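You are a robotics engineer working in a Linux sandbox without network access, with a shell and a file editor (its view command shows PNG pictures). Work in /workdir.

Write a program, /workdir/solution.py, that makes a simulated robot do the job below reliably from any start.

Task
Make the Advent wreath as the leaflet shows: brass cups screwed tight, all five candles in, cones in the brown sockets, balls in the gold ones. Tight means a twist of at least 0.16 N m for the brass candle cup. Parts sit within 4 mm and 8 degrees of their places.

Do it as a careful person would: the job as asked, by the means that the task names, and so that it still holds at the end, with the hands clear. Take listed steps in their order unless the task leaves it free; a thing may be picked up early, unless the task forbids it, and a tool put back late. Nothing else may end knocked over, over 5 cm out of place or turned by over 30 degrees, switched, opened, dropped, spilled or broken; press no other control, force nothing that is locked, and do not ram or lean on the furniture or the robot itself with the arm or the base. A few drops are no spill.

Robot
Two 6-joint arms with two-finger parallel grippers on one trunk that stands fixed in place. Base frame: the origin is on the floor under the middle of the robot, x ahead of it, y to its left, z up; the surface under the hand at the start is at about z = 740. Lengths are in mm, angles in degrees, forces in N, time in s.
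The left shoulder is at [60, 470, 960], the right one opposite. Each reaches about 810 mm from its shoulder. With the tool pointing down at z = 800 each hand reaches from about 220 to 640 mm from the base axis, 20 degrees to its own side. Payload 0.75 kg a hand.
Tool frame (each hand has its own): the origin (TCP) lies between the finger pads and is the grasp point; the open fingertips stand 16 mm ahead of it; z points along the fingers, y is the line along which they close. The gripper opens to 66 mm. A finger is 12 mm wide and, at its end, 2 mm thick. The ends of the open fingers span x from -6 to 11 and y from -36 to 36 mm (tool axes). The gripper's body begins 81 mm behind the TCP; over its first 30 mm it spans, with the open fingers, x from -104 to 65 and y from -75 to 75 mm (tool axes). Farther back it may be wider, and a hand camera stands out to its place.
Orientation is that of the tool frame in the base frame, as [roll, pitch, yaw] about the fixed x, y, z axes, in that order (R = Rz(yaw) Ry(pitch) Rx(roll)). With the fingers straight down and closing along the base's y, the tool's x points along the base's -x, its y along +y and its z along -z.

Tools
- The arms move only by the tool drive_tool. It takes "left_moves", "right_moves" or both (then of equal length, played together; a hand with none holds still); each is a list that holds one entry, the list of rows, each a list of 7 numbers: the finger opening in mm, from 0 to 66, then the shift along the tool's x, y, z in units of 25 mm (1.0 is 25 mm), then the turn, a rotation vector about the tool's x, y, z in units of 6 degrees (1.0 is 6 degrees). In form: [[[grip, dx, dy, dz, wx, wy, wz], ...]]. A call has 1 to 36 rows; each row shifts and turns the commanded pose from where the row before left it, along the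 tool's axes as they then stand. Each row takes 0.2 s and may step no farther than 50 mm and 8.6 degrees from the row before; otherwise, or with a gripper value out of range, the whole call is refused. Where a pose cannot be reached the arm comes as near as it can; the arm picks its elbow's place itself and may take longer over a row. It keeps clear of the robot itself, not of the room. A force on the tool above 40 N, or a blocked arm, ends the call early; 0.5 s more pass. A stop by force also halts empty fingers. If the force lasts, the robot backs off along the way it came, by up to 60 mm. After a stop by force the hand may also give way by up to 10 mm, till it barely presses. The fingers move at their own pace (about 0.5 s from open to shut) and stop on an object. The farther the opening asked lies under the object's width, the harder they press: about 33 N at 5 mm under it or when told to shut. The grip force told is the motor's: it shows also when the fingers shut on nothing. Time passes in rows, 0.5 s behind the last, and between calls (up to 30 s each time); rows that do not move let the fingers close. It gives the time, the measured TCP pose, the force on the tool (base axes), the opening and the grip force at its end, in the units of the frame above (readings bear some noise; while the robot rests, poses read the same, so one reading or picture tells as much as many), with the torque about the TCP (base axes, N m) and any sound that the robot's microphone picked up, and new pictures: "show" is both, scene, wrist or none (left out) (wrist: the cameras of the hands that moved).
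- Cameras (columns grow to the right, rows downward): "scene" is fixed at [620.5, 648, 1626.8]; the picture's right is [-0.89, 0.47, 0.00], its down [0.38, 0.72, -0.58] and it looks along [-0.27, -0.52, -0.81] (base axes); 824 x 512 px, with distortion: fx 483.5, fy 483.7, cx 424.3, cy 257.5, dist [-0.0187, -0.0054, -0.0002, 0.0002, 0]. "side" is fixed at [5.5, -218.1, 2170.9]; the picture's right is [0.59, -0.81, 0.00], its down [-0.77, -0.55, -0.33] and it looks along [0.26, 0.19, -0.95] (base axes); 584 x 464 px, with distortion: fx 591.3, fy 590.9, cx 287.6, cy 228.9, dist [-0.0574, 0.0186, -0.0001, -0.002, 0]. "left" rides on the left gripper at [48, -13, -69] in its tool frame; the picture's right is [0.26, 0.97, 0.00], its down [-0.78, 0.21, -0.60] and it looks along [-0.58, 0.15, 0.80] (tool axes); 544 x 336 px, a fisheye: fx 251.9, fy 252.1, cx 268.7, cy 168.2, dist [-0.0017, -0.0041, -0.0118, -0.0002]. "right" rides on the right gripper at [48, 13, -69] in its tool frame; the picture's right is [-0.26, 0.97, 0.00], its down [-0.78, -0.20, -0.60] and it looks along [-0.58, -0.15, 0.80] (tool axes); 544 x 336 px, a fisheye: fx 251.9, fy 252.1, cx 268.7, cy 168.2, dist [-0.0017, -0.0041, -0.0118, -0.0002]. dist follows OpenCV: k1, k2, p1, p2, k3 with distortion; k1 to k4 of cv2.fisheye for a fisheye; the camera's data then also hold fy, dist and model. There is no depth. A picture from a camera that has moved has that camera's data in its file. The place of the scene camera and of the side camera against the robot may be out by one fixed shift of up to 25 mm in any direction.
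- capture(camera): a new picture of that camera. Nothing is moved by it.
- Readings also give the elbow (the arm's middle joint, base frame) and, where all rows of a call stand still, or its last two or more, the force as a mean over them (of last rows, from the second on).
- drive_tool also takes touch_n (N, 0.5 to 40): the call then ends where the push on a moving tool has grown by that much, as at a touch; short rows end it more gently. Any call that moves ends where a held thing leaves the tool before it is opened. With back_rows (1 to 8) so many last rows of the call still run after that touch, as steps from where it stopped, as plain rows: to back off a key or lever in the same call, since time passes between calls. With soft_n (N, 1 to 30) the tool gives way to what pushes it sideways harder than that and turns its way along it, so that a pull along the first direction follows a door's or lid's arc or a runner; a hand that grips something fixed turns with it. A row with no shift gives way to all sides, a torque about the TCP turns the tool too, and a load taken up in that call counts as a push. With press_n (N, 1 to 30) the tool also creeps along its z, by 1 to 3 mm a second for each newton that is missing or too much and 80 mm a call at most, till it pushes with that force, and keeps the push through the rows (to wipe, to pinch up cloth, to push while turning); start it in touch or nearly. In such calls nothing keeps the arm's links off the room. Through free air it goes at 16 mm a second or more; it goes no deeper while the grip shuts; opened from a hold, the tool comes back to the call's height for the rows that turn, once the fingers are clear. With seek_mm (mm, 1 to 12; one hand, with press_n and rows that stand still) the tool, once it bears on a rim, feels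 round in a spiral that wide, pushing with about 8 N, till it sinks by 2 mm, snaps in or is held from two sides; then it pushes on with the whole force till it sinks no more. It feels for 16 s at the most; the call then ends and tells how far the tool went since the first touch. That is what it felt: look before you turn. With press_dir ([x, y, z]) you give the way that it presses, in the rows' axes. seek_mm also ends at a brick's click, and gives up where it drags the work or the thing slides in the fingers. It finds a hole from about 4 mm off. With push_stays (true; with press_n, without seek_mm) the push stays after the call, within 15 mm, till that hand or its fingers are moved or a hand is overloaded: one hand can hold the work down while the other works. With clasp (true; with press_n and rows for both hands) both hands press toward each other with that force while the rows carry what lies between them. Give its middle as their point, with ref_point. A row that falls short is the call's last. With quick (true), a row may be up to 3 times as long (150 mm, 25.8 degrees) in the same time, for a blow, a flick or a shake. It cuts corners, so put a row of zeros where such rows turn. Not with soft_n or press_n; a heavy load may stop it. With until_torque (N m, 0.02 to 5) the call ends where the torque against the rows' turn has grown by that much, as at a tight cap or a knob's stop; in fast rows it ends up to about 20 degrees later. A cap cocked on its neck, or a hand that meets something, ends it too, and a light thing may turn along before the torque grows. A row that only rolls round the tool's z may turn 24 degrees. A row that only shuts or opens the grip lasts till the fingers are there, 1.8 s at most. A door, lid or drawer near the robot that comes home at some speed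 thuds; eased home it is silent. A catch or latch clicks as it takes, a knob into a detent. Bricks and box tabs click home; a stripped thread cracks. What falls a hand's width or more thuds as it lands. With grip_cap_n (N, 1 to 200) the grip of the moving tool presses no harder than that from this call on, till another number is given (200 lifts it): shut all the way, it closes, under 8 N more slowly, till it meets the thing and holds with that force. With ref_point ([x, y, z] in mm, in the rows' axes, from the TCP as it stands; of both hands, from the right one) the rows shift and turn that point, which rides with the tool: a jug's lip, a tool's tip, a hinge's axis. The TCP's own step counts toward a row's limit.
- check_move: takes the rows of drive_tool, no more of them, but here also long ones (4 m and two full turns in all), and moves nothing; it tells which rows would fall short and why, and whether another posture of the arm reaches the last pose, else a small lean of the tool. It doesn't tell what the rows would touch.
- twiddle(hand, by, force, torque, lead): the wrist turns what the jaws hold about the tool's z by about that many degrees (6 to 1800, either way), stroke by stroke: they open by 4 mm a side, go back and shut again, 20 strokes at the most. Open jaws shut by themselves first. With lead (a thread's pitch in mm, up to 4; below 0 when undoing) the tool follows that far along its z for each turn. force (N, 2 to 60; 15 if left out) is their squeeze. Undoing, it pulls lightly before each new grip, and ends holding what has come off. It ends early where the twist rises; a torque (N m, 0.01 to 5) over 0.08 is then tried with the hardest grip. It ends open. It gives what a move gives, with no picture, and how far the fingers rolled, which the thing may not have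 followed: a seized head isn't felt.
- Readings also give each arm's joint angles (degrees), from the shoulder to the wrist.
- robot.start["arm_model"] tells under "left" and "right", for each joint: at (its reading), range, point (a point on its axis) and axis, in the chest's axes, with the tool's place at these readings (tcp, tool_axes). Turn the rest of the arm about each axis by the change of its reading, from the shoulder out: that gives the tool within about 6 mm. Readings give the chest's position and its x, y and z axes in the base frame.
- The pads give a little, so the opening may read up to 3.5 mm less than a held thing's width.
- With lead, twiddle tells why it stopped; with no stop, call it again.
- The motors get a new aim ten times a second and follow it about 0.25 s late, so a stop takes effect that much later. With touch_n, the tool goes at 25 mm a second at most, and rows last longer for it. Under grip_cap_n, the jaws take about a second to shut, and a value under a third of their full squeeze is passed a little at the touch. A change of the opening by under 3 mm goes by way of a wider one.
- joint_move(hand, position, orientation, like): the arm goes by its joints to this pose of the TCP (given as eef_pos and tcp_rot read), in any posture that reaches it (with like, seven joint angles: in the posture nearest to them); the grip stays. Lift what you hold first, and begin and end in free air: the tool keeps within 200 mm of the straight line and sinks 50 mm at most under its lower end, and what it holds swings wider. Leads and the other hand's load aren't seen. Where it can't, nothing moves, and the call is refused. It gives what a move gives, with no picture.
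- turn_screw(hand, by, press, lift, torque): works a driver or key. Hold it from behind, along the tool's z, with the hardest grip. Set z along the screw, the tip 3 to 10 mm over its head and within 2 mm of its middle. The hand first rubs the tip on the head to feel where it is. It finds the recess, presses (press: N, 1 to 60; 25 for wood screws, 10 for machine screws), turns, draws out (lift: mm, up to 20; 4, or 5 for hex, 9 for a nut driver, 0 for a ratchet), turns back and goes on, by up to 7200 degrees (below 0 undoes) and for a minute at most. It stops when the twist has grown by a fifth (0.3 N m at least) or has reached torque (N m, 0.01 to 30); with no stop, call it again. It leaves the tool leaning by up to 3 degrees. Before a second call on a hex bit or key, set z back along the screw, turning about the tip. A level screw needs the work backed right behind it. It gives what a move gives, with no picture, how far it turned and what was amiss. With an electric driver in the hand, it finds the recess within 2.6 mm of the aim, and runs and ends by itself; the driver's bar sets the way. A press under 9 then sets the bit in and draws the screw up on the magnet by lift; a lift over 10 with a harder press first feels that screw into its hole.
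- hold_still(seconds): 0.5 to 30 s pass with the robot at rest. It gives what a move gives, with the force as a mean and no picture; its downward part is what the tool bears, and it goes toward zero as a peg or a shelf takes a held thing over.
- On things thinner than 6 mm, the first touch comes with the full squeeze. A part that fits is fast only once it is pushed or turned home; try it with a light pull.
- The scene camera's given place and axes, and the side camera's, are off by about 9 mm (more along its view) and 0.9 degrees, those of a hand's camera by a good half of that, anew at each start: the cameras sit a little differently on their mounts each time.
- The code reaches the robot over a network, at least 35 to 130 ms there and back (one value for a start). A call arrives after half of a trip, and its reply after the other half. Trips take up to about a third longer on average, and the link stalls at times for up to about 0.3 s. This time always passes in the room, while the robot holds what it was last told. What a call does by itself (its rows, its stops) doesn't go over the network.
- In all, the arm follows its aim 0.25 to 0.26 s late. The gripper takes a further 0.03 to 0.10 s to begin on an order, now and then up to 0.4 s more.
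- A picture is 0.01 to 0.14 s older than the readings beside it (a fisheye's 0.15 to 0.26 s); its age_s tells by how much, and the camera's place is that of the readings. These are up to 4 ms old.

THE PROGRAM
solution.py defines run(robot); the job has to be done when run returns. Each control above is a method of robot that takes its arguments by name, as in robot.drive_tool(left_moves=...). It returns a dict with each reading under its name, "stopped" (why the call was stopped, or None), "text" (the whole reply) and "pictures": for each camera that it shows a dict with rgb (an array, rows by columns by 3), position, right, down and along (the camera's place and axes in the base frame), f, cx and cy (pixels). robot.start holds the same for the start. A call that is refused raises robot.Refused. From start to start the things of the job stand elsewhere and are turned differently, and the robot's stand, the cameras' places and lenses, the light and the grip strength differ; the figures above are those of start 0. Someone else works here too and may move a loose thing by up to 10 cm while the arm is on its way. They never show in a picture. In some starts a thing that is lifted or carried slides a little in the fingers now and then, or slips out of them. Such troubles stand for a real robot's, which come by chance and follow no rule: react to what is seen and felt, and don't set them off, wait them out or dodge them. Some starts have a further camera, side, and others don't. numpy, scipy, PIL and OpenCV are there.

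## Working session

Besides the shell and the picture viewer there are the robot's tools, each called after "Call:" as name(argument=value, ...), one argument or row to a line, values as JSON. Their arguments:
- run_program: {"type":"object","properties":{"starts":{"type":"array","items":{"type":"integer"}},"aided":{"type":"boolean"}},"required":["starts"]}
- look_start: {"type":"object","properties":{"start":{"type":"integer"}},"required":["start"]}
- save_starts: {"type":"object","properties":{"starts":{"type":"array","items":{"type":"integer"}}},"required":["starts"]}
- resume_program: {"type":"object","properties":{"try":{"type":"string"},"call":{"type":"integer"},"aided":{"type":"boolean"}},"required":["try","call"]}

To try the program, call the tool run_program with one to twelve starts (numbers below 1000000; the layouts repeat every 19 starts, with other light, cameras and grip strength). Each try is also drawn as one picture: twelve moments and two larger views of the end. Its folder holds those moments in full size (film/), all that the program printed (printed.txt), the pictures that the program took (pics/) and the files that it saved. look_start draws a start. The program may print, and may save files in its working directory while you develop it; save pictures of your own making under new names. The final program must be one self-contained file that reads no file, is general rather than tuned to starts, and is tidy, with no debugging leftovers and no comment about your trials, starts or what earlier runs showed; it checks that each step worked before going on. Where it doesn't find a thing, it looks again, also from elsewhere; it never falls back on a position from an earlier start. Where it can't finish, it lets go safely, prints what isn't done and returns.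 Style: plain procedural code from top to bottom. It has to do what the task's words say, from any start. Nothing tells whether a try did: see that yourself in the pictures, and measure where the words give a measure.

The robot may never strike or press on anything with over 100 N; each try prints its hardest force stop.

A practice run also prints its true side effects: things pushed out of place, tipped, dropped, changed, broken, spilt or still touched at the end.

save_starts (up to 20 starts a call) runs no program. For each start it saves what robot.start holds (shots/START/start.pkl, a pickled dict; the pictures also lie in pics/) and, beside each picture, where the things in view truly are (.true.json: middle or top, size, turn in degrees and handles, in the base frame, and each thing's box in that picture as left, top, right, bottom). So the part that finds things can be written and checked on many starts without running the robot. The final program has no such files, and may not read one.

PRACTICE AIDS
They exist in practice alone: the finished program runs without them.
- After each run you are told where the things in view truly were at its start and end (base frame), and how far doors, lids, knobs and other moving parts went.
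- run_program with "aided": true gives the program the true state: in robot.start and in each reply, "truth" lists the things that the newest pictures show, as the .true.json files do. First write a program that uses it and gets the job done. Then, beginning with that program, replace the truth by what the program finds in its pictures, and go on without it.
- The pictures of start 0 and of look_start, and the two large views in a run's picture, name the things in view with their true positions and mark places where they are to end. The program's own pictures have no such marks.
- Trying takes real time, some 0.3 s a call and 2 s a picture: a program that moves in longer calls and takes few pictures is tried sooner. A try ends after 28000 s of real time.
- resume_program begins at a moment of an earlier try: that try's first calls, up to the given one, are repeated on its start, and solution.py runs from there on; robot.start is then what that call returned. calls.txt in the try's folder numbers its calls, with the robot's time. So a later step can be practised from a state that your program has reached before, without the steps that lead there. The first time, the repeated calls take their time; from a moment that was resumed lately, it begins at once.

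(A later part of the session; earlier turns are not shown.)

View /workdir/v/m1.png

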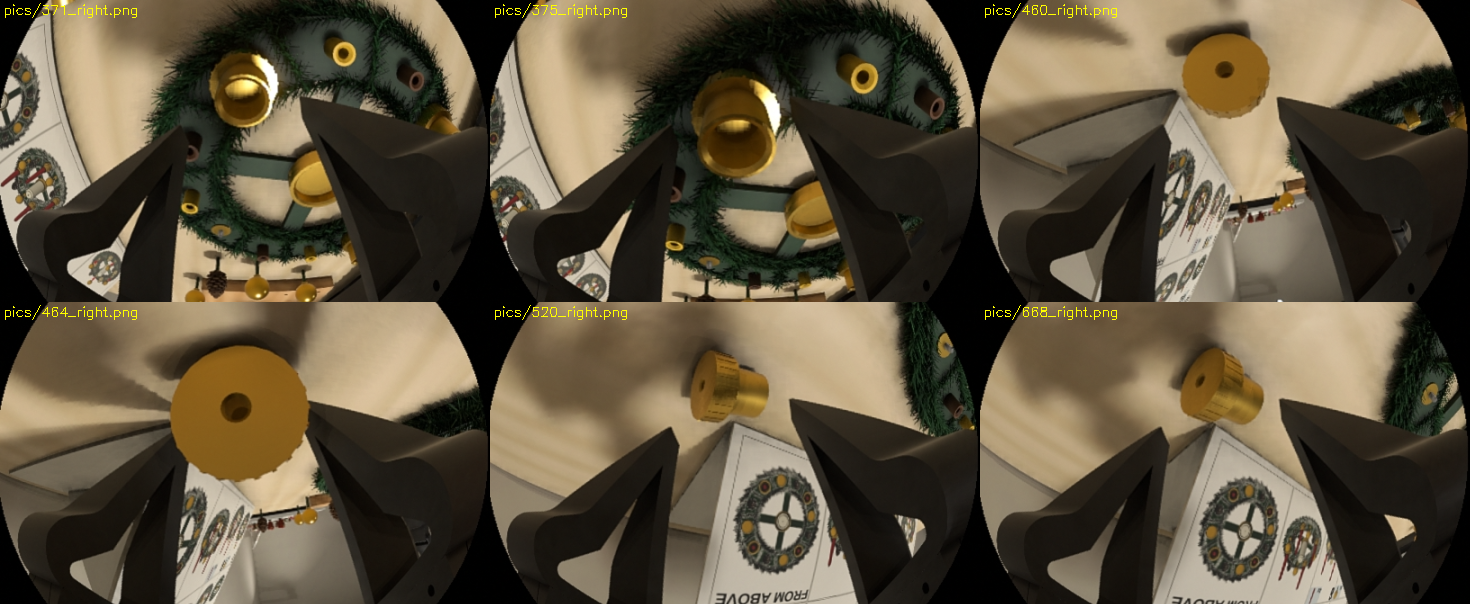

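```bash
cd /workdir/dev; cat dv.py g7.py; cat p9_debug.py; cat build.py final.py; nproc
```

```text
import sys,pickle,cv2,numpy as np,glob
import core; from core import *
from mont import mont
def rundir(r): return sorted(glob.glob(f'/workdir/runs/{r}*'))[0]
def getview(run,i,state=True):
    v=pickle.load(open(f'{rundir(run)}/dbg/{i:03d}.pkl','rb'))
    rgb=cv2.imdecode(v['png'],1)
    if state: ARM.update(v["ARM"]); WORLD.update(dict({"band":36.0},**v["WORLD"]))
    v['image']=rgb.astype(np.float32); v['maps']=colour_maps(rgb,v['ARM'][v['hand']]['wood'])
    return place_camera(v) if state else v
def overlay(v,fits=(),s=2,mask=False,pts=None):
    im=cv2.resize(v['image'].astype(np.uint8)[:,:,::-1],None,fx=s,fy=s,interpolation=cv2.INTER_CUBIC)
    im=np.ascontiguousarray((255*(im/255.)**.7).astype(np.uint8))
    if mask:
        cs,_=cv2.findContours(cv2.resize(v['free'],None,fx=s,fy=s,interpolation=cv2.INTER_NEAREST),cv2.RETR_LIST,cv2.CHAIN_APPROX_NONE); cv2.drawContours(im,cs,-1,(255,0,255),1)
    for F in fits:
        for p,g in zip(F['uv'],F['good']): cv2.circle(im,tuple(int(x) for x in np.round((p+.5)*s-.5)),1,(255,255,0) if g else (0,0,255),-1)
    if pts is not None:
        for p in project(v,pts): cv2.circle(im,tuple(int(x) for x in np.round((p+.5)*s-.5)),1,(0,255,0),-1)
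    return im
if __name__=='__main__':
    run,cols,s=sys.argv[1],int(sys.argv[2]),float(sys.argv[3]); ims=[];lab=[]
    for a in sys.argv[4:]:
        v=getview(run,int(a.rstrip('mr'))); ims.append(overlay(v,() if a.endswith('r') else v['fits'],s,a.endswith('m'))); lab.append(a+' '+v['text'][:30])
    mont(ims,'/workdir/v/m1.png',cols,1,lab)
from dv import *
import core
core.DEBUG=lambda *a:None
v=getview('026_start186',80)
th=loose('cup')[0]; print(th['p'], np.degrees(ARM['right']['offset']))
hand='right'
cl=clearance_gauge(hand,narrow('cup'),(th,))
for angle in (40,45,50,55,60):
  for turn in (-30,-15,0,15,30):
    R=pointing(bearing(hand,th['p'])+turn,angle)
    p,h=grip_point(th,R),hover_point(th,R)
    qs=[joints_for(hand,x,R) for x in (p,h,p+50*UP)]
    print(angle,turn,[None if q is None else (np.degrees(q[2:5]).round().tolist(),round(float(cl(q)),1)) for q in qs])

# ---------------------------------------------------------------- debugging (not in the final program)
import pickle as _pickle, os as _os, time as _time
np.set_printoptions(suppress=True, linewidth=220, precision=2)
_N = [0]
_LOG = [None]
def DEBUG(*args):
    import copy
    if _LOG[0] is None: _LOG[0] = open('debug.txt', 'a', buffering=1)
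    out = []; view = None; fits = []
    for a in args:
        if isinstance(a, dict) and 'image' in a: view = a
        elif isinstance(a, dict) and 'good' in a:
            fits.append(a); out.append('[n%d s%.2f p%s sp%s]' % (a['count'], a['share'], a['p'].round(1), a['spread'][:3].round(1)))
        elif isinstance(a, (float, np.floating)): out.append('%.2f' % a)
        else: out.append(str(a))
    tag = ''
    if view is not None:
        if 'id' not in view:
            _N[0] += 1; view['id'] = _N[0]
        _os.makedirs('dbg', exist_ok=True)
        keep = {k: v for k, v in view.items() if k not in ('maps', 'free', 'depth', 'image')}
        keep['png'] = cv2.imencode('.png', view['image'].astype(np.uint8))[1]
        keep['fits'] = view['fits'] = view.get('fits', []) + [{k: f[k] for k in ('uv', 'good', 'p', 'R')} for f in fits]
        keep['ARM'] = copy.deepcopy({h: {k: v for k, v in a.items() if k != 'view'} for h, a in ARM.items()}); keep['WORLD'] = copy.deepcopy({k: v for k, v in WORLD.items() if k != 'robot'})
        keep['text'] = ' '.join(out)[:60]
        _pickle.dump(keep, open('dbg/%03d.pkl' % view['id'], 'wb')); tag = '#%d' % view['id']
    rb = WORLD.get('robot')
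    _LOG[0].write('c%d t%.0f %s %s\n' % (getattr(rb, 'n', 0), getattr(rb, 't', 0), tag, ' '.join(out)))

class Spy:
    def __init__(self, robot):
        self.robot = robot; self.start = robot.start; self.Refused = robot.Refused; self.n = 0; self.t = 0; self.truth = robot.start.get('truth')
        self.f = open('replies.txt', 'a', buffering=1); self.raw = open('raw.pkl', 'ab')
        self.no = int(_os.getcwd().split('start')[-1]); self.rng = np.random.default_rng(self.no)
        try: self.drops = list(eval(open('/workdir/dev/drops.txt').read()).get(self.no, ()))
        except Exception: self.drops = []
    def inject(self, fn, k):
        hand = 'left' if 'left_moves' in k else 'right'; rows = k[hand + '_moves'][0]; held = ARM[hand]['held']
        if not (held and held['kind'] in self.drops and len(rows) > 5 and rows[0][0] == 0 and len(k) == 1 and max(abs(r[1]) + abs(r[2]) for r in rows) > 0.5 and self.rng.random() < 0.6): return None
        self.drops.remove(held['kind']); n = int(self.rng.integers(0, len(rows) - 1))
        fn(**{hand + '_moves': [rows[:n] + [[66] + r[1:] for r in rows[n:n + 2]] + [[66, 0, 0, 0, 0, 0, 0]] * 2]})
        r = dict(fn(**{hand + '_moves': [[[0, 0, 0, 0, 0, 0, 0]]]})); r['stopped'] = 'the held thing left the tool'; r['text'] += ' left the tool'
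        DEBUG('INJECTED', held['kind'], r[hand + '_eef_pos'])
        return r
    def __getattr__(self, name):
        fn = getattr(self.robot, name)
        def call(**k):
            r = self.inject(fn, k) if name == 'drive_tool' else None
            r = r or fn(**k); self.n += 1; self.t = r.get('t', self.t); self.last = r
            if r.get('truth'): self.truth = r['truth']
            if name != 'capture':
                _pickle.dump((self.n, name, k, {a: b for a, b in r.items() if a not in ('pictures', 'truth')}, {h: ARM[h].get('command') for h in ARM}), self.raw); self.raw.flush()
            hand = k.get('hand') or ('left' if 'left_moves' in k else 'right')
            extra = [l for l in r['text'].split('\n') if not l.startswith(('t:', 'left_', 'right_', 'chest', 'taken')) and 'joints allow' not in l]
            if name != 'capture':
                self.f.write('c%d t%.1f %s %s %s pos%s F%s T%s g%s/%s %s %s\n' % (self.n, self.t, name, hand, {a: (len(b[0]) if a.endswith('moves') else b) for a, b in k.items() if a != 'hand'},
                    r.get(hand + '_eef_pos'), r.get(hand + '_ft_force'), r.get(hand + '_wrist_torque'), r.get(hand + '_grip_width'), r.get(hand + '_gripper_force'), r.get('stopped') or '', extra or ''))
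            return r
        return call

def SOUNDS():
    return [l for l in WORLD['robot'].last['text'].split('\n') if 'sound' in l or 'heard' in l or 'click' in l] or ''
def TRUTH(p, r=25):
    return [(t['name'][:6], t['centre'], t['yaw'], t['tilt'], t['foot_top_z']) for t in WORLD['robot'].truth or [] if np.linalg.norm((np.array(t['centre']) - p)[:2]) < r or 'ring' in t['name']]

def DEBUG_STEPS():
    try: return eval(open('/workdir/dev/steps.txt').read()).get(int(_os.getcwd().split('start')[-1]), STEPS)
    except Exception: return STEPS
def DEBUG_SKIP():
    return [k for k in STEPS if k not in DEBUG_STEPS()]

def DEBUG_PREPARE():
    rb = WORLD['robot']
    try: kinds = eval(open('/workdir/dev/topple.txt').read()).get(rb.no, ())
    except Exception: kinds = ()
    for kind in kinds:
        try:
            hand, thing, angle, goal = best_route([t for t in loose(kind) if standing(t)], BELONGS[kind])
            pick_up(hand, thing, angle); spots = clear_spots(hand, 90)
            for _ in range(200):
                pt = spots[rb.rng.integers(len(spots))]; axis = tilted(rb.rng.uniform(0, 360), 45 if kind != 'cup' else 60)
                g = new_part(kind, pt + 45 * UP - 40 * axis * [1, 1, 0], axis)
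                R = pointing(bearing(hand, pt) + rb.rng.uniform(-90, 90)); p, R = holding(hand, g['p'], R, axis); p, R = holding(hand, g['p'], R, axis)
                q = joints_for(hand, p, R)
                if q is not None and q[4] > 0.4 and clearance_gauge(hand, 66, held=ARM[hand]['held'])(q) > 15: break
            travel(hand, p, R); ARM[hand]['held'] = None; drive(hand, [ARM[hand]['q']], OPEN, rest=6); rise(hand, 60)
            WORLD['things'].append(resting(kind, pt, np.degrees(np.arctan2(axis[1], axis[0])), 90))
            DEBUG('TOPPLED', kind, pt, axis)
        except (Trouble, TypeError) as e: DEBUG('PREPARE FAILED', e); free_hand(hand)
    if kinds:
        survey(); r = rb.robot.drive_tool(left_moves=[[[OPEN, 0, 0, 0, 0, 0, 0]]], show='scene')
        cv2.imwrite('toppled.png', r['pictures']['scene']['rgb'][:, :, ::-1])
        for t in r['truth']:
            if t['tilt'] > 5: DEBUG('TRUE', t)

def DEBUG_SPOIL(hand):
    rb = WORLD['robot']; held = ARM[hand]['held']
    try: rate = eval(open('/workdir/dev/spoil.txt').read()).get(rb.no, 0)
    except Exception: rate = 0
    if held['kind'] in PICKS and rb.rng.random() < rate:
        d = rb.rng.uniform(4.5, 8) * radial(rb.rng.uniform(0, 6.3)); held['p'] = held['p'] + ARM[hand]['R'].T @ d
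        DEBUG('SPOILED', d, ARM[hand]['R'].T @ d)
import sys,glob,os
os.chdir('/workdir/dev')
src=''.join(open(f).read() for f in sorted(glob.glob('p[1-9]_*.py')))
open('core.py','w').write(src)
if len(sys.argv)>1: src+="\n"+open("xlib.py").read()+"\n"+open(sys.argv[1]).read()
else: src=src.replace('def run(robot):','def _run(robot):')+'\ndef run(robot):\n    _run(Spy(robot))\n'
open('/workdir/solution.py','w').write(src)
import symtable,builtins
top=symtable.symtable(src,'solution.py','exec'); known={s.get_name() for s in top.get_symbols() if s.is_assigned() or s.is_imported() or s.is_namespace()}|set(dir(builtins)); used=set()
def walk(t):
    for s in t.get_symbols():
        if s.is_global() and s.is_referenced():
            used.add(s.get_name())
            if s.get_name() not in known: print('UNDEFINED',s.get_name(),'in',t.get_name())
    for c in t.get_children(): walk(c)
walk(top)
un=[n for n in known-set(dir(builtins))-used if n!='run']
if un: print('unused',un)
import glob,re,os,subprocess,ast
os.chdir('/workdir/dev')
src=''.join(open(f).read() for f in sorted(glob.glob('p[1-8]_*.py')))
out=[]
for l in src.split('\n'):
    s=l.strip()
    if s.startswith('DEBUG') or '; DEBUG(' in s or ': DEBUG(' in s or s=='before = ARM[hand]["held"]["p"]': continue
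    out.append(l.replace(' + DEBUG_SKIP()',''))
src='\n'.join(out)
src=re.sub(r'\n{4,}','\n\n\n',src).rstrip()+'\n'
assert 'DEBUG' not in src and 'TRUTH' not in src
ast.parse(src)
open('/workdir/solution.py','w').write(src)
open('/workdir/dev/solution_final.py','w').write(src)
# unused locals / undefined names
import symtable,builtins
top=symtable.symtable(src,'solution.py','exec'); known={s.get_name() for s in top.get_symbols() if s.is_assigned() or s.is_imported() or s.is_namespace()}|set(dir(builtins))
tree=ast.parse(src); loads={n.id for n in ast.walk(tree) if isinstance(n,ast.Name) and isinstance(n.ctx,ast.Load)}
def walk(t):
    for s in t.get_symbols():
        if s.is_global() and s.is_referenced() and s.get_name() not in known: print('UNDEFINED',s.get_name(),t.get_name())
    for c in t.get_children(): walk(c)
walk(top)
print('unused globals',[n for n in known-set(dir(builtins))-loads if n!='run'])
for fn in tree.body:
    if isinstance(fn,ast.FunctionDef):
        st={n.id for n in ast.walk(fn) if isinstance(n,ast.Name) and isinstance(n.ctx,ast.Store)}|{a.arg for a in fn.args.args}
        ld={n.id for n in ast.walk(fn) if isinstance(n,ast.Name) and isinstance(n.ctx,ast.Load)}
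        if st-ld-{'_'}: print('unused in',fn.name,st-ld-{'_'})
print(len(src.split('\n')),'lines; longest',max(map(len,src.split('\n'))))
2
```

```bash
cd /workdir/dev; cat p1_base.py p2_motion.py
```

```text
"""Assemble the Advent wreath in the leaflet's order: cups, pillar, cones, balls, red candles.

Lengths are in mm. Each arm first calibrates itself and its camera against the ring;
after that every grasp and insertion is aimed by fitting outlines in the wrist pictures.
"""
import cv2
import numpy as np
from scipy.optimize import least_squares
from scipy.spatial.distance import cdist
from scipy.spatial.transform import Rotation

# ---------------------------------------------------------------- geometry

TABLE = 740.0
# The robot's platform, and the half width and the top of each arm's foot on it.
PLATFORM_EDGE, PLATFORM_TOP = 181.0, 835.0
FOOT_SIZE, FOOT_TOP = 76.0, 985.0
UP = np.array([0.0, 0.0, 1.0])
SIDE = {"left": 1.0, "right": -1.0}
OTHER = {"left": "right", "right": "left"}
UPPER_ARM, ELBOW_STEP, FOREARM, HAND_LENGTH = 300.0, 59.55, 300.0, 199.8
JOINT_LOW = np.radians([-170, -100, 24, -170, -100, -170])
JOINT_HIGH = np.radians([170, 67, 172, 170, 122, 170])
OPEN = 66.0

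ARM = {}      # per hand: readings, command, calibration, what it holds
WORLD = {}    # the robot and all that is known about the table


class Trouble(Exception):
    """A step did not work; the caller may look again and retry."""


def unit(v):
    return v / (np.linalg.norm(v, axis=-1, keepdims=True) + 1e-12)


def rot_y(a):
    c, s = np.cos(a), np.sin(a)
    return np.array([[c, 0, s], [0, 1, 0], [-s, 0, c]])


def rot_z(a):
    c, s = np.cos(a), np.sin(a)
    return np.array([[c, -s, 0], [s, c, 0], [0, 0, 1]])


def from_vector(v):
    return cv2.Rodrigues(np.asarray(v, float))[0]


def to_vector(R):
    return Rotation.from_matrix(R).as_rotvec()


def pointing(yaw, pitch=0.0):
    """Tool axes: fingers down, leaning forward by pitch toward the direction yaw (degrees)."""
    return rot_z(np.radians(yaw)) @ rot_y(np.radians(180.0 - pitch))


def shoulder(hand):
    return np.array([60.0, 470.0 * SIDE[hand], 960.0])


def bearing(hand, point):
    d = np.asarray(point, float)[:2] - shoulder(hand)[:2]
    return np.degrees(np.arctan2(d[1], d[0]))


def chain(hand, q):
    """Tool place and axes, and each joint's place and axis."""
    R1 = rot_z(q[0])
    R2 = R1 @ rot_y(q[1])
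    R3 = R2 @ rot_y(q[2])
    R4 = R3 @ rot_z(q[3])
    R5 = R4 @ rot_y(q[4])
    R6 = R5 @ rot_z(q[5])
    base = shoulder(hand)
    elbow = base + R2 @ [ELBOW_STEP, 0, UPPER_ARM]
    wrist = elbow + FOREARM * R3[:, 2]
    places = np.array([base, base, elbow, wrist, wrist, wrist])
    axes = np.array([UP, R2[:, 1], R3[:, 1], R4[:, 2], R5[:, 1], R6[:, 2]])
    return wrist + HAND_LENGTH * R6[:, 2], R6, places, axes


def forward(hand, q):
    return chain(hand, q)[:2]


def jacobian(hand, q, point=None):
    p, _, places, axes = chain(hand, q)
    return np.vstack([np.cross(axes, (p if point is None else point) - places).T, axes.T])


def inverse(hand, p, R):
    """Joint angles for a tool pose (elbow up, wrist bent down), or None if out of reach."""
    w = p - HAND_LENGTH * R[:, 2] - shoulder(hand)
    reach = np.hypot(w[0], w[1])
    link, step = np.hypot(ELBOW_STEP, UPPER_ARM), np.arctan2(ELBOW_STEP, UPPER_ARM)
    cosine = (w @ w - link ** 2 - FOREARM ** 2) / (2 * link * FOREARM)
    if abs(cosine) > 1:
        return None
    bend = np.arccos(cosine)
    waist = np.arctan2(w[1], w[0])
    lean = np.arctan2(reach, w[2]) - np.arctan2(FOREARM * np.sin(bend), link + FOREARM * np.cos(bend)) - step
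    M = (rot_z(waist) @ rot_y(lean + bend + step)).T @ R
    return np.array([waist, lean, bend + step, np.arctan2(M[1, 2], M[0, 2]),
                     np.arccos(np.clip(M[2, 2], -1, 1)), np.arctan2(M[2, 1], -M[2, 0])])


def joints_for(hand, p, R):
    """The motor angles that truly put the tool at this pose, or None if the arm cannot."""
    q = inverse(hand, np.asarray(p, float), R)
    if q is None:
        return None
    q = q - ARM[hand]["offset"]
    return q if np.all(q > JOINT_LOW) and np.all(q < JOINT_HIGH) else None


# ---------------------------------------------------------------- motion

# Friction: a moving joint comes to rest this far behind its aim.
LAG = np.radians([0.32, 0.66, 0.48, 0.10, 0.12, 0.25])


def read_pose(reply, hand):
    return (np.array(reply[hand + "_eef_pos"], float),
            Rotation.from_euler("xyz", reply[hand + "_tcp_rot"], degrees=True).as_matrix())


def note(reply):
    """Take over a reply's readings; the finely read tool pose sharpens the joint angles."""
    for hand, arm in ARM.items():
        if hand + "_eef_pos" not in reply:
            continue
        s = -SIDE[hand]
        q = np.radians(np.array(reply[hand + "_joint angles"], float)[[0, 1, 3, 4, 5, 6]]) * [s, 1, 1, s, 1, s]
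        p, R = read_pose(reply, hand)
        p0, R0 = forward(hand, q)
        weight = np.array([10.0] * 3 + [1200.0] * 3)
        J = jacobian(hand, q) * weight[:, None]
        error = np.r_[p - p0, to_vector(R @ R0.T)] * weight
        arm["q"] = q + np.linalg.solve(J.T @ J + 600.0 ** 2 * np.eye(6), J.T @ error)
        arm["p"], arm["R"] = forward(hand, arm["q"] + arm["offset"])
        arm["readings"] = list(reply[hand + "_joint angles"])
        arm["width"] = reply[hand + "_grip_width"]
        arm["squeeze"] = reply[hand + "_gripper_force"]
        arm["wrench"] = np.r_[reply[hand + "_ft_force"], reply[hand + "_wrist_torque"]]
    return reply


def droop(hand, q):
    """How far each joint settles beyond its command: the arm's weight, and a part learned on the way."""
    elbow, wrist = (chain(hand, q)[2][2:4] - shoulder(hand)) @ radial(q[0])
    return np.radians([0, (wrist + 0.6 * elbow) / 485, (wrist - elbow) / 540, 0, 0.07, 0]) + ARM[hand]["bias"]


def play(hand, rows, options):
    try:
        return note(WORLD["robot"].drive_tool(**{hand + "_moves": [rows]}, **options))
    except WORLD["robot"].Refused as refusal:
        ARM[hand].update(command=ARM[hand]["q"].copy(), adrift=True)
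        raise Trouble("a move was refused: %s" % refusal)


def drive(hand, aims, grip=None, rest=0, **options):
    """Play a list of joint aims as rows of the drive tool; returns why it stopped early, or None."""
    arm = ARM[hand]
    if grip is not None:
        arm["grip"] = float(np.clip(grip, 0, OPEN))
    p0, R0 = forward(hand, arm["command"])
    rows = []
    for q in aims:
        arm["command"] = q - droop(hand, q)
        p1, R1 = forward(hand, arm["command"])
        turn = to_vector(R0.T @ R1)
        n = int(max(np.linalg.norm(p1 - p0) / 45, np.degrees(np.linalg.norm(turn)) / 8)) + 1
        for k in range(n):
            shift = (R0 @ from_vector(turn * k / n)).T @ (p1 - p0) / n
            rows.append([arm["grip"], *(shift / 25).tolist(), *(np.degrees(turn) / n / 6).tolist()])
        p0, R0 = p1, R1
    rows += [[arm["grip"], 0, 0, 0, 0, 0, 0]] * rest
    for first in range(0, len(rows), 36):
        reply = play(hand, rows[first:first + 36], options)
        if reply["stopped"] or "out of reach" in reply["text"]:
            arm.update(command=arm["q"].copy(), adrift=True)
            if arm["held"] and "left the tool" in reply["text"]:
                arm["held"] = None
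                raise Trouble("a part slipped out of the %s hand" % hand)
            return reply["stopped"] or "out of reach"
    return None


def anchor(hand):
    """In free air, give the arm an absolute command where it is, so that later rows start from a known one."""
    arm = ARM[hand]
    command = arm["q"] - droop(hand, arm["q"])
    p, R = forward(hand, command)
    try:
        note(WORLD["robot"].joint_move(hand=hand, position=p.tolist(), like=arm["readings"],
                                       orientation=Rotation.from_matrix(R).as_euler("xyz", degrees=True).tolist()))
        arm.update(command=command, adrift=False)
    except WORLD["robot"].Refused:
        pass


def follow(hand, path, grip=None, **options):
    """Move the joints through these angles, leading each by its friction lag."""
    arm = ARM[hand]
    aims, lead, last, run = [], np.zeros(6), arm["q"], np.zeros(6)
    for q in path:
        moving = np.abs(q - last) > np.radians(0.06)
        run = np.where(moving, run * (run * (q - last) > 0) + q - last, run)
        lead, last = np.sign(run) * LAG, np.where(moving, q, last)
        aims.append(q + lead)
    stopped = drive(hand, aims, grip, **options)
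    if path and not stopped:
        DEBUG('   follow', hand, np.degrees(arm["q"] - path[-1]), np.sign(run) * (np.abs(run) > np.radians(1.5)), np.degrees(arm["bias"]))
        arm["bias"] += 0.2 * np.clip(arm["q"] - path[-1], -0.01, 0.01) * (np.abs(run) > np.radians(1.5)) * (not arm["adrift"])
    return stopped


def reachable(hand, p, R):
    q = joints_for(hand, p, R)
    if q is None:
        raise Trouble("the %s hand cannot reach %s" % (hand, np.round(p)))
    return q


def here(hand):
    return ARM[hand]["p"].copy(), ARM[hand]["R"].copy()


def move(hand, p, R, step=30.0):
    """Take the tool along a straight line to a pose."""
    p0, R0 = here(hand)
    turn = to_vector(R0.T @ R)
    n = int(max(np.linalg.norm(p - p0) / step, np.degrees(np.linalg.norm(turn)) / 6)) + 1
    return follow(hand, [reachable(hand, p0 + (p - p0) * s, R0 @ from_vector(turn * s)) for s in np.arange(1, n + 1) / n])


def tip_at(hand, tip):
    return ARM[hand]["p"] + ARM[hand]["R"] @ tip


def nudge(hand, tip, target, height=1.0, step=6.0, push=0.0):
    """A slow, short move of a point of the tool, the shoulder pushing so many mm further down.
    Waist and elbow stick and slip, so they are left at rest."""
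    arm = ARM[hand]
    start = tip_at(hand, tip)
    free = [1, 3, 4] if abs(target[2] - start[2]) > height else [3, 4]
    n = int(np.linalg.norm(target - start) / step) + 1
    q, aims = arm["q"].copy(), []
    for k in range(1, n + 1):
        for _ in range(2):
            p, R = forward(hand, q + arm["offset"])
            J = jacobian(hand, q + arm["offset"], p + R @ tip)[:len(free), free]
            miss = start + (target - start) * k / n - p - R @ tip
            q[free] += np.linalg.solve(J.T @ J + 100 * np.eye(len(free)), J.T @ miss[:len(free)])
        aims.append(q + np.sign(q - arm["q"]) * LAG)
    aims[-1][1] += push / np.linalg.norm((start - shoulder(hand))[:2])
    return drive(hand, aims)


def settle(hand, tip, target, across=1.0, height=1.5, tries=4):
    """Nudge until that point of the tool has arrived."""
    for _ in range(tries):
        miss = target - tip_at(hand, tip)
        DEBUG('   miss', miss)
        if np.hypot(miss[0], miss[1]) < across and abs(miss[2]) < height:
            return
        if np.hypot(miss[0], miss[1]) > 4.5:
            move(hand, ARM[hand]["p"] + miss, ARM[hand]["R"], step=10)
        else:
            nudge(hand, tip, target, height)


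def set_grip(hand, width):
    return drive(hand, [], width, rest=1)


def roll(hand, degrees, per_row, **options):
    """Turn the wrist alone, clockwise as the hand sees it; returns why it stopped early, or None."""
    arm = ARM[hand]
    n = int(abs(degrees) / per_row) + 1
    reply = play(hand, [[arm["grip"], 0, 0, 0, 0, 0, degrees / n / 6]] * n, options)
    arm["command"] = arm["command"] + np.radians([0, 0, 0, 0, 0, degrees])
    if reply["stopped"]:
        arm.update(command=arm["q"].copy(), adrift=True)
    return reply["stopped"]


def between(hand, q0, q1):
    """Joint angles evenly from one posture to another, in steps of about one drive row."""
    (p0, _), (p1, _) = forward(hand, q0), forward(hand, q1)
    n = int(max(np.linalg.norm(p1 - p0) / 36, np.degrees(np.abs(q1 - q0).max()) / 6)) + 1
    return [q0 + (q1 - q0) * k / n for k in range(1, n + 1)]


def swing(hand, p, R):
    """Go straight in joint space to a pose; only for use above everything on the table."""
    goal = joints_for(hand, p, R)
    if goal is None or follow(hand, between(hand, ARM[hand]["q"], goal)):
        raise Trouble("the %s hand did not get to %s" % (hand, np.round(p)))


def parking(hand):
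    return np.array([250.0, 400 * SIDE[hand], 1030]), pointing(-20 * SIDE[hand])
```

```bash
cd /workdir/runs; for d in 02[3-6]_*; do n=${d##*start}; id=$(grep -m1 surveyed $d/debug.txt | grep -o '#[0-9]*' | tr -d '#'); echo -n "$d:L$((n%19)):#$id  "; done; echo; grep -h -B3 -A0 "slipped out" 02[3-6]_*/debug.txt | grep -c TROUBLE; for d in 02[2-6]_*; do grep -q "slipped out" $d/debug.txt && { echo $d; grep -E " pick |slipped out|part cup|INJ" $d/debug.txt | grep -B1 -A4 "slipped out" | cut -c1-150 | grep -E "pick|slipped|part cup.*\] \[.*-0\.[0-9]" | head -4; }; done | head -70
```

```text
023_start133:L0:#32  023_start134:L1:#32  023_start135:L2:#32  023_start136:L3:#32  023_start137:L4:#32  023_start138:L5:#32  023_start139:L6:#32  023_start140:L7:#32  024_start141:L8:#32  024_start142:L9:#32  024_start143:L10:#32  024_start144:L11:#32  024_start145:L12:#32  024_start146:L13:#32  024_start147:L14:#32  024_start148:L15:#32  025_start149:L16:#32  025_start150:L17:#32  025_start151:L18:#32  025_start152:L0:#32  025_start160:L8:#32  025_start161:L9:#32  025_start162:L10:#32  025_start163:L11:#32  025_start164:L12:#32  025_start165:L13:#32  026_start171:L0:#32  026_start173:L2:#32  026_start174:L3:#32  026_start176:L5:#32  026_start178:L7:#32  026_start180:L9:#32  026_start183:L12:#32  026_start184:L13:#32  026_start186:L15:#32  026_start187:L16:#32  026_start189:L18:#32  026_start202:L12:#32  
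5
023_start135
c162 t251  pick right cup [ 367.71 -520.69  739.57] [0. 0. 1.] None 0
c172 t262  PREPARE FAILED a part slipped out of the right hand
025_start162
c356 t536  pick right cup [ 246.63 -247.64  739.89] [0. 0. 1.] None 0
c366 t550  TROUBLE a part slipped out of the right hand
c414 t615  pick right cup [ 245.6  -243.78  739.9 ] [0. 0. 1.] None 0
c521 t778  pick right pillar [ 209.06 -407.97  739.35] [0. 0. 1.] None 0
025_start164
c103 t128  pick right cup [ 394.08 -285.96  739.89] [0. 0. 1.] None 0
c112 t162  TROUBLE a part slipped out of the right hand
025_start165
c432 t666  pick right pillar [ 338.03 -401.82  737.98] [0. 0. 1.] None 0
c441 t679  TROUBLE a part slipped out of the right hand
c489 t744  pick right pillar [ 339.47 -400.24  738.77] [0. 0. 1.] None 0
c520 t789  pick right cone [290.34 157.11 740.28] [0. 0. 1.] None 30
026_start180
c438 t597  pick right cup [ 370.85 -362.15  740.06] [0. 0. 1.] None 0
c449 t610  TROUBLE a part slipped out of the right hand
c497 t676  pick right cup [ 370.1  -362.27  739.94] [0. 0. 1.] None 0
c619 t859  pick right pillar [ 226.72 -452.38  739.69] [0. 0. 1.] None 20
026_start184
c194 t290  pick right cup [ 447.63 -334.29  739.8 ] [0. 0. 1.] None 0
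c206 t311  TROUBLE a part slipped out of the right hand
c254 t376  part cup [ 254.02 -320.65  735.13] [-0.04  0.05  1.  ] 0.47 0.34
c254 t376  pick right cup [ 314.19 -590.63  739.7 ] [0. 0. 1.] None 0
```

```bash
cd /workdir; cp -r dev dev_bak_0630; cd dev; grep -n "narrow(\|grip_height\|GRIP\[" p[1-8]*.py | cut -c1-170; cat ed.py
```

```text
p6_plan.py:144:def narrow(kind):
p6_plan.py:146:    return GRIP[kind][2] + 12
p6_plan.py:151:    gap = clearance_gauge(hand, narrow(thing["kind"]), (thing,))(q)
p6_plan.py:152:    return min(OPEN, narrow(thing["kind"]) + np.clip(2 * gap - 10, 0, 10))
p6_plan.py:155:def grip_height(thing):
p6_plan.py:157:    return 20.0 if thing["kind"] == "pillar" and thing["axis"][2] < -0.95 else GRIP[thing["kind"]][0]
p6_plan.py:163:    return thing["p"] + (grip_height(thing) + higher) * thing["axis"] - GRIP[thing["kind"]][1] * R[:, 2]
p6_plan.py:168:    height, ahead, width = GRIP[thing["kind"]]
p6_plan.py:214:    clearance = options and clearance_gauge(hand, narrow(thing["kind"]), (thing, *ignore))
p7_skills.py:27:    if ARM[hand]["width"] < GRIP[kind][2] / 4:
p7_skills.py:32:    found = fit_part([view], new_part(kind, thing["p"] + GRIP[kind][0] * (thing["axis"] - axis), axis),
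p7_skills.py:111:    height, width = grip_height(thing), GRIP[kind][2]
p7_skills.py:182:    clearance = clearance_gauge(hand, narrow(held["kind"]))
p7_skills.py:496:        if abs(arm["width"] - GRIP["cup"][2]) > 4:
def sub(f,a,b):
    s=open(f).read(); assert s.count(a)==1,(f,a,s.count(a)); open(f,'w').write(s.replace(a,b))
def cut(f,a,b,new):
    s=open(f).read(); i=s.index(a); j=s.index(b,i+1) if b else len(s); open(f,'w').write(s[:i]+new+s[j:])
```

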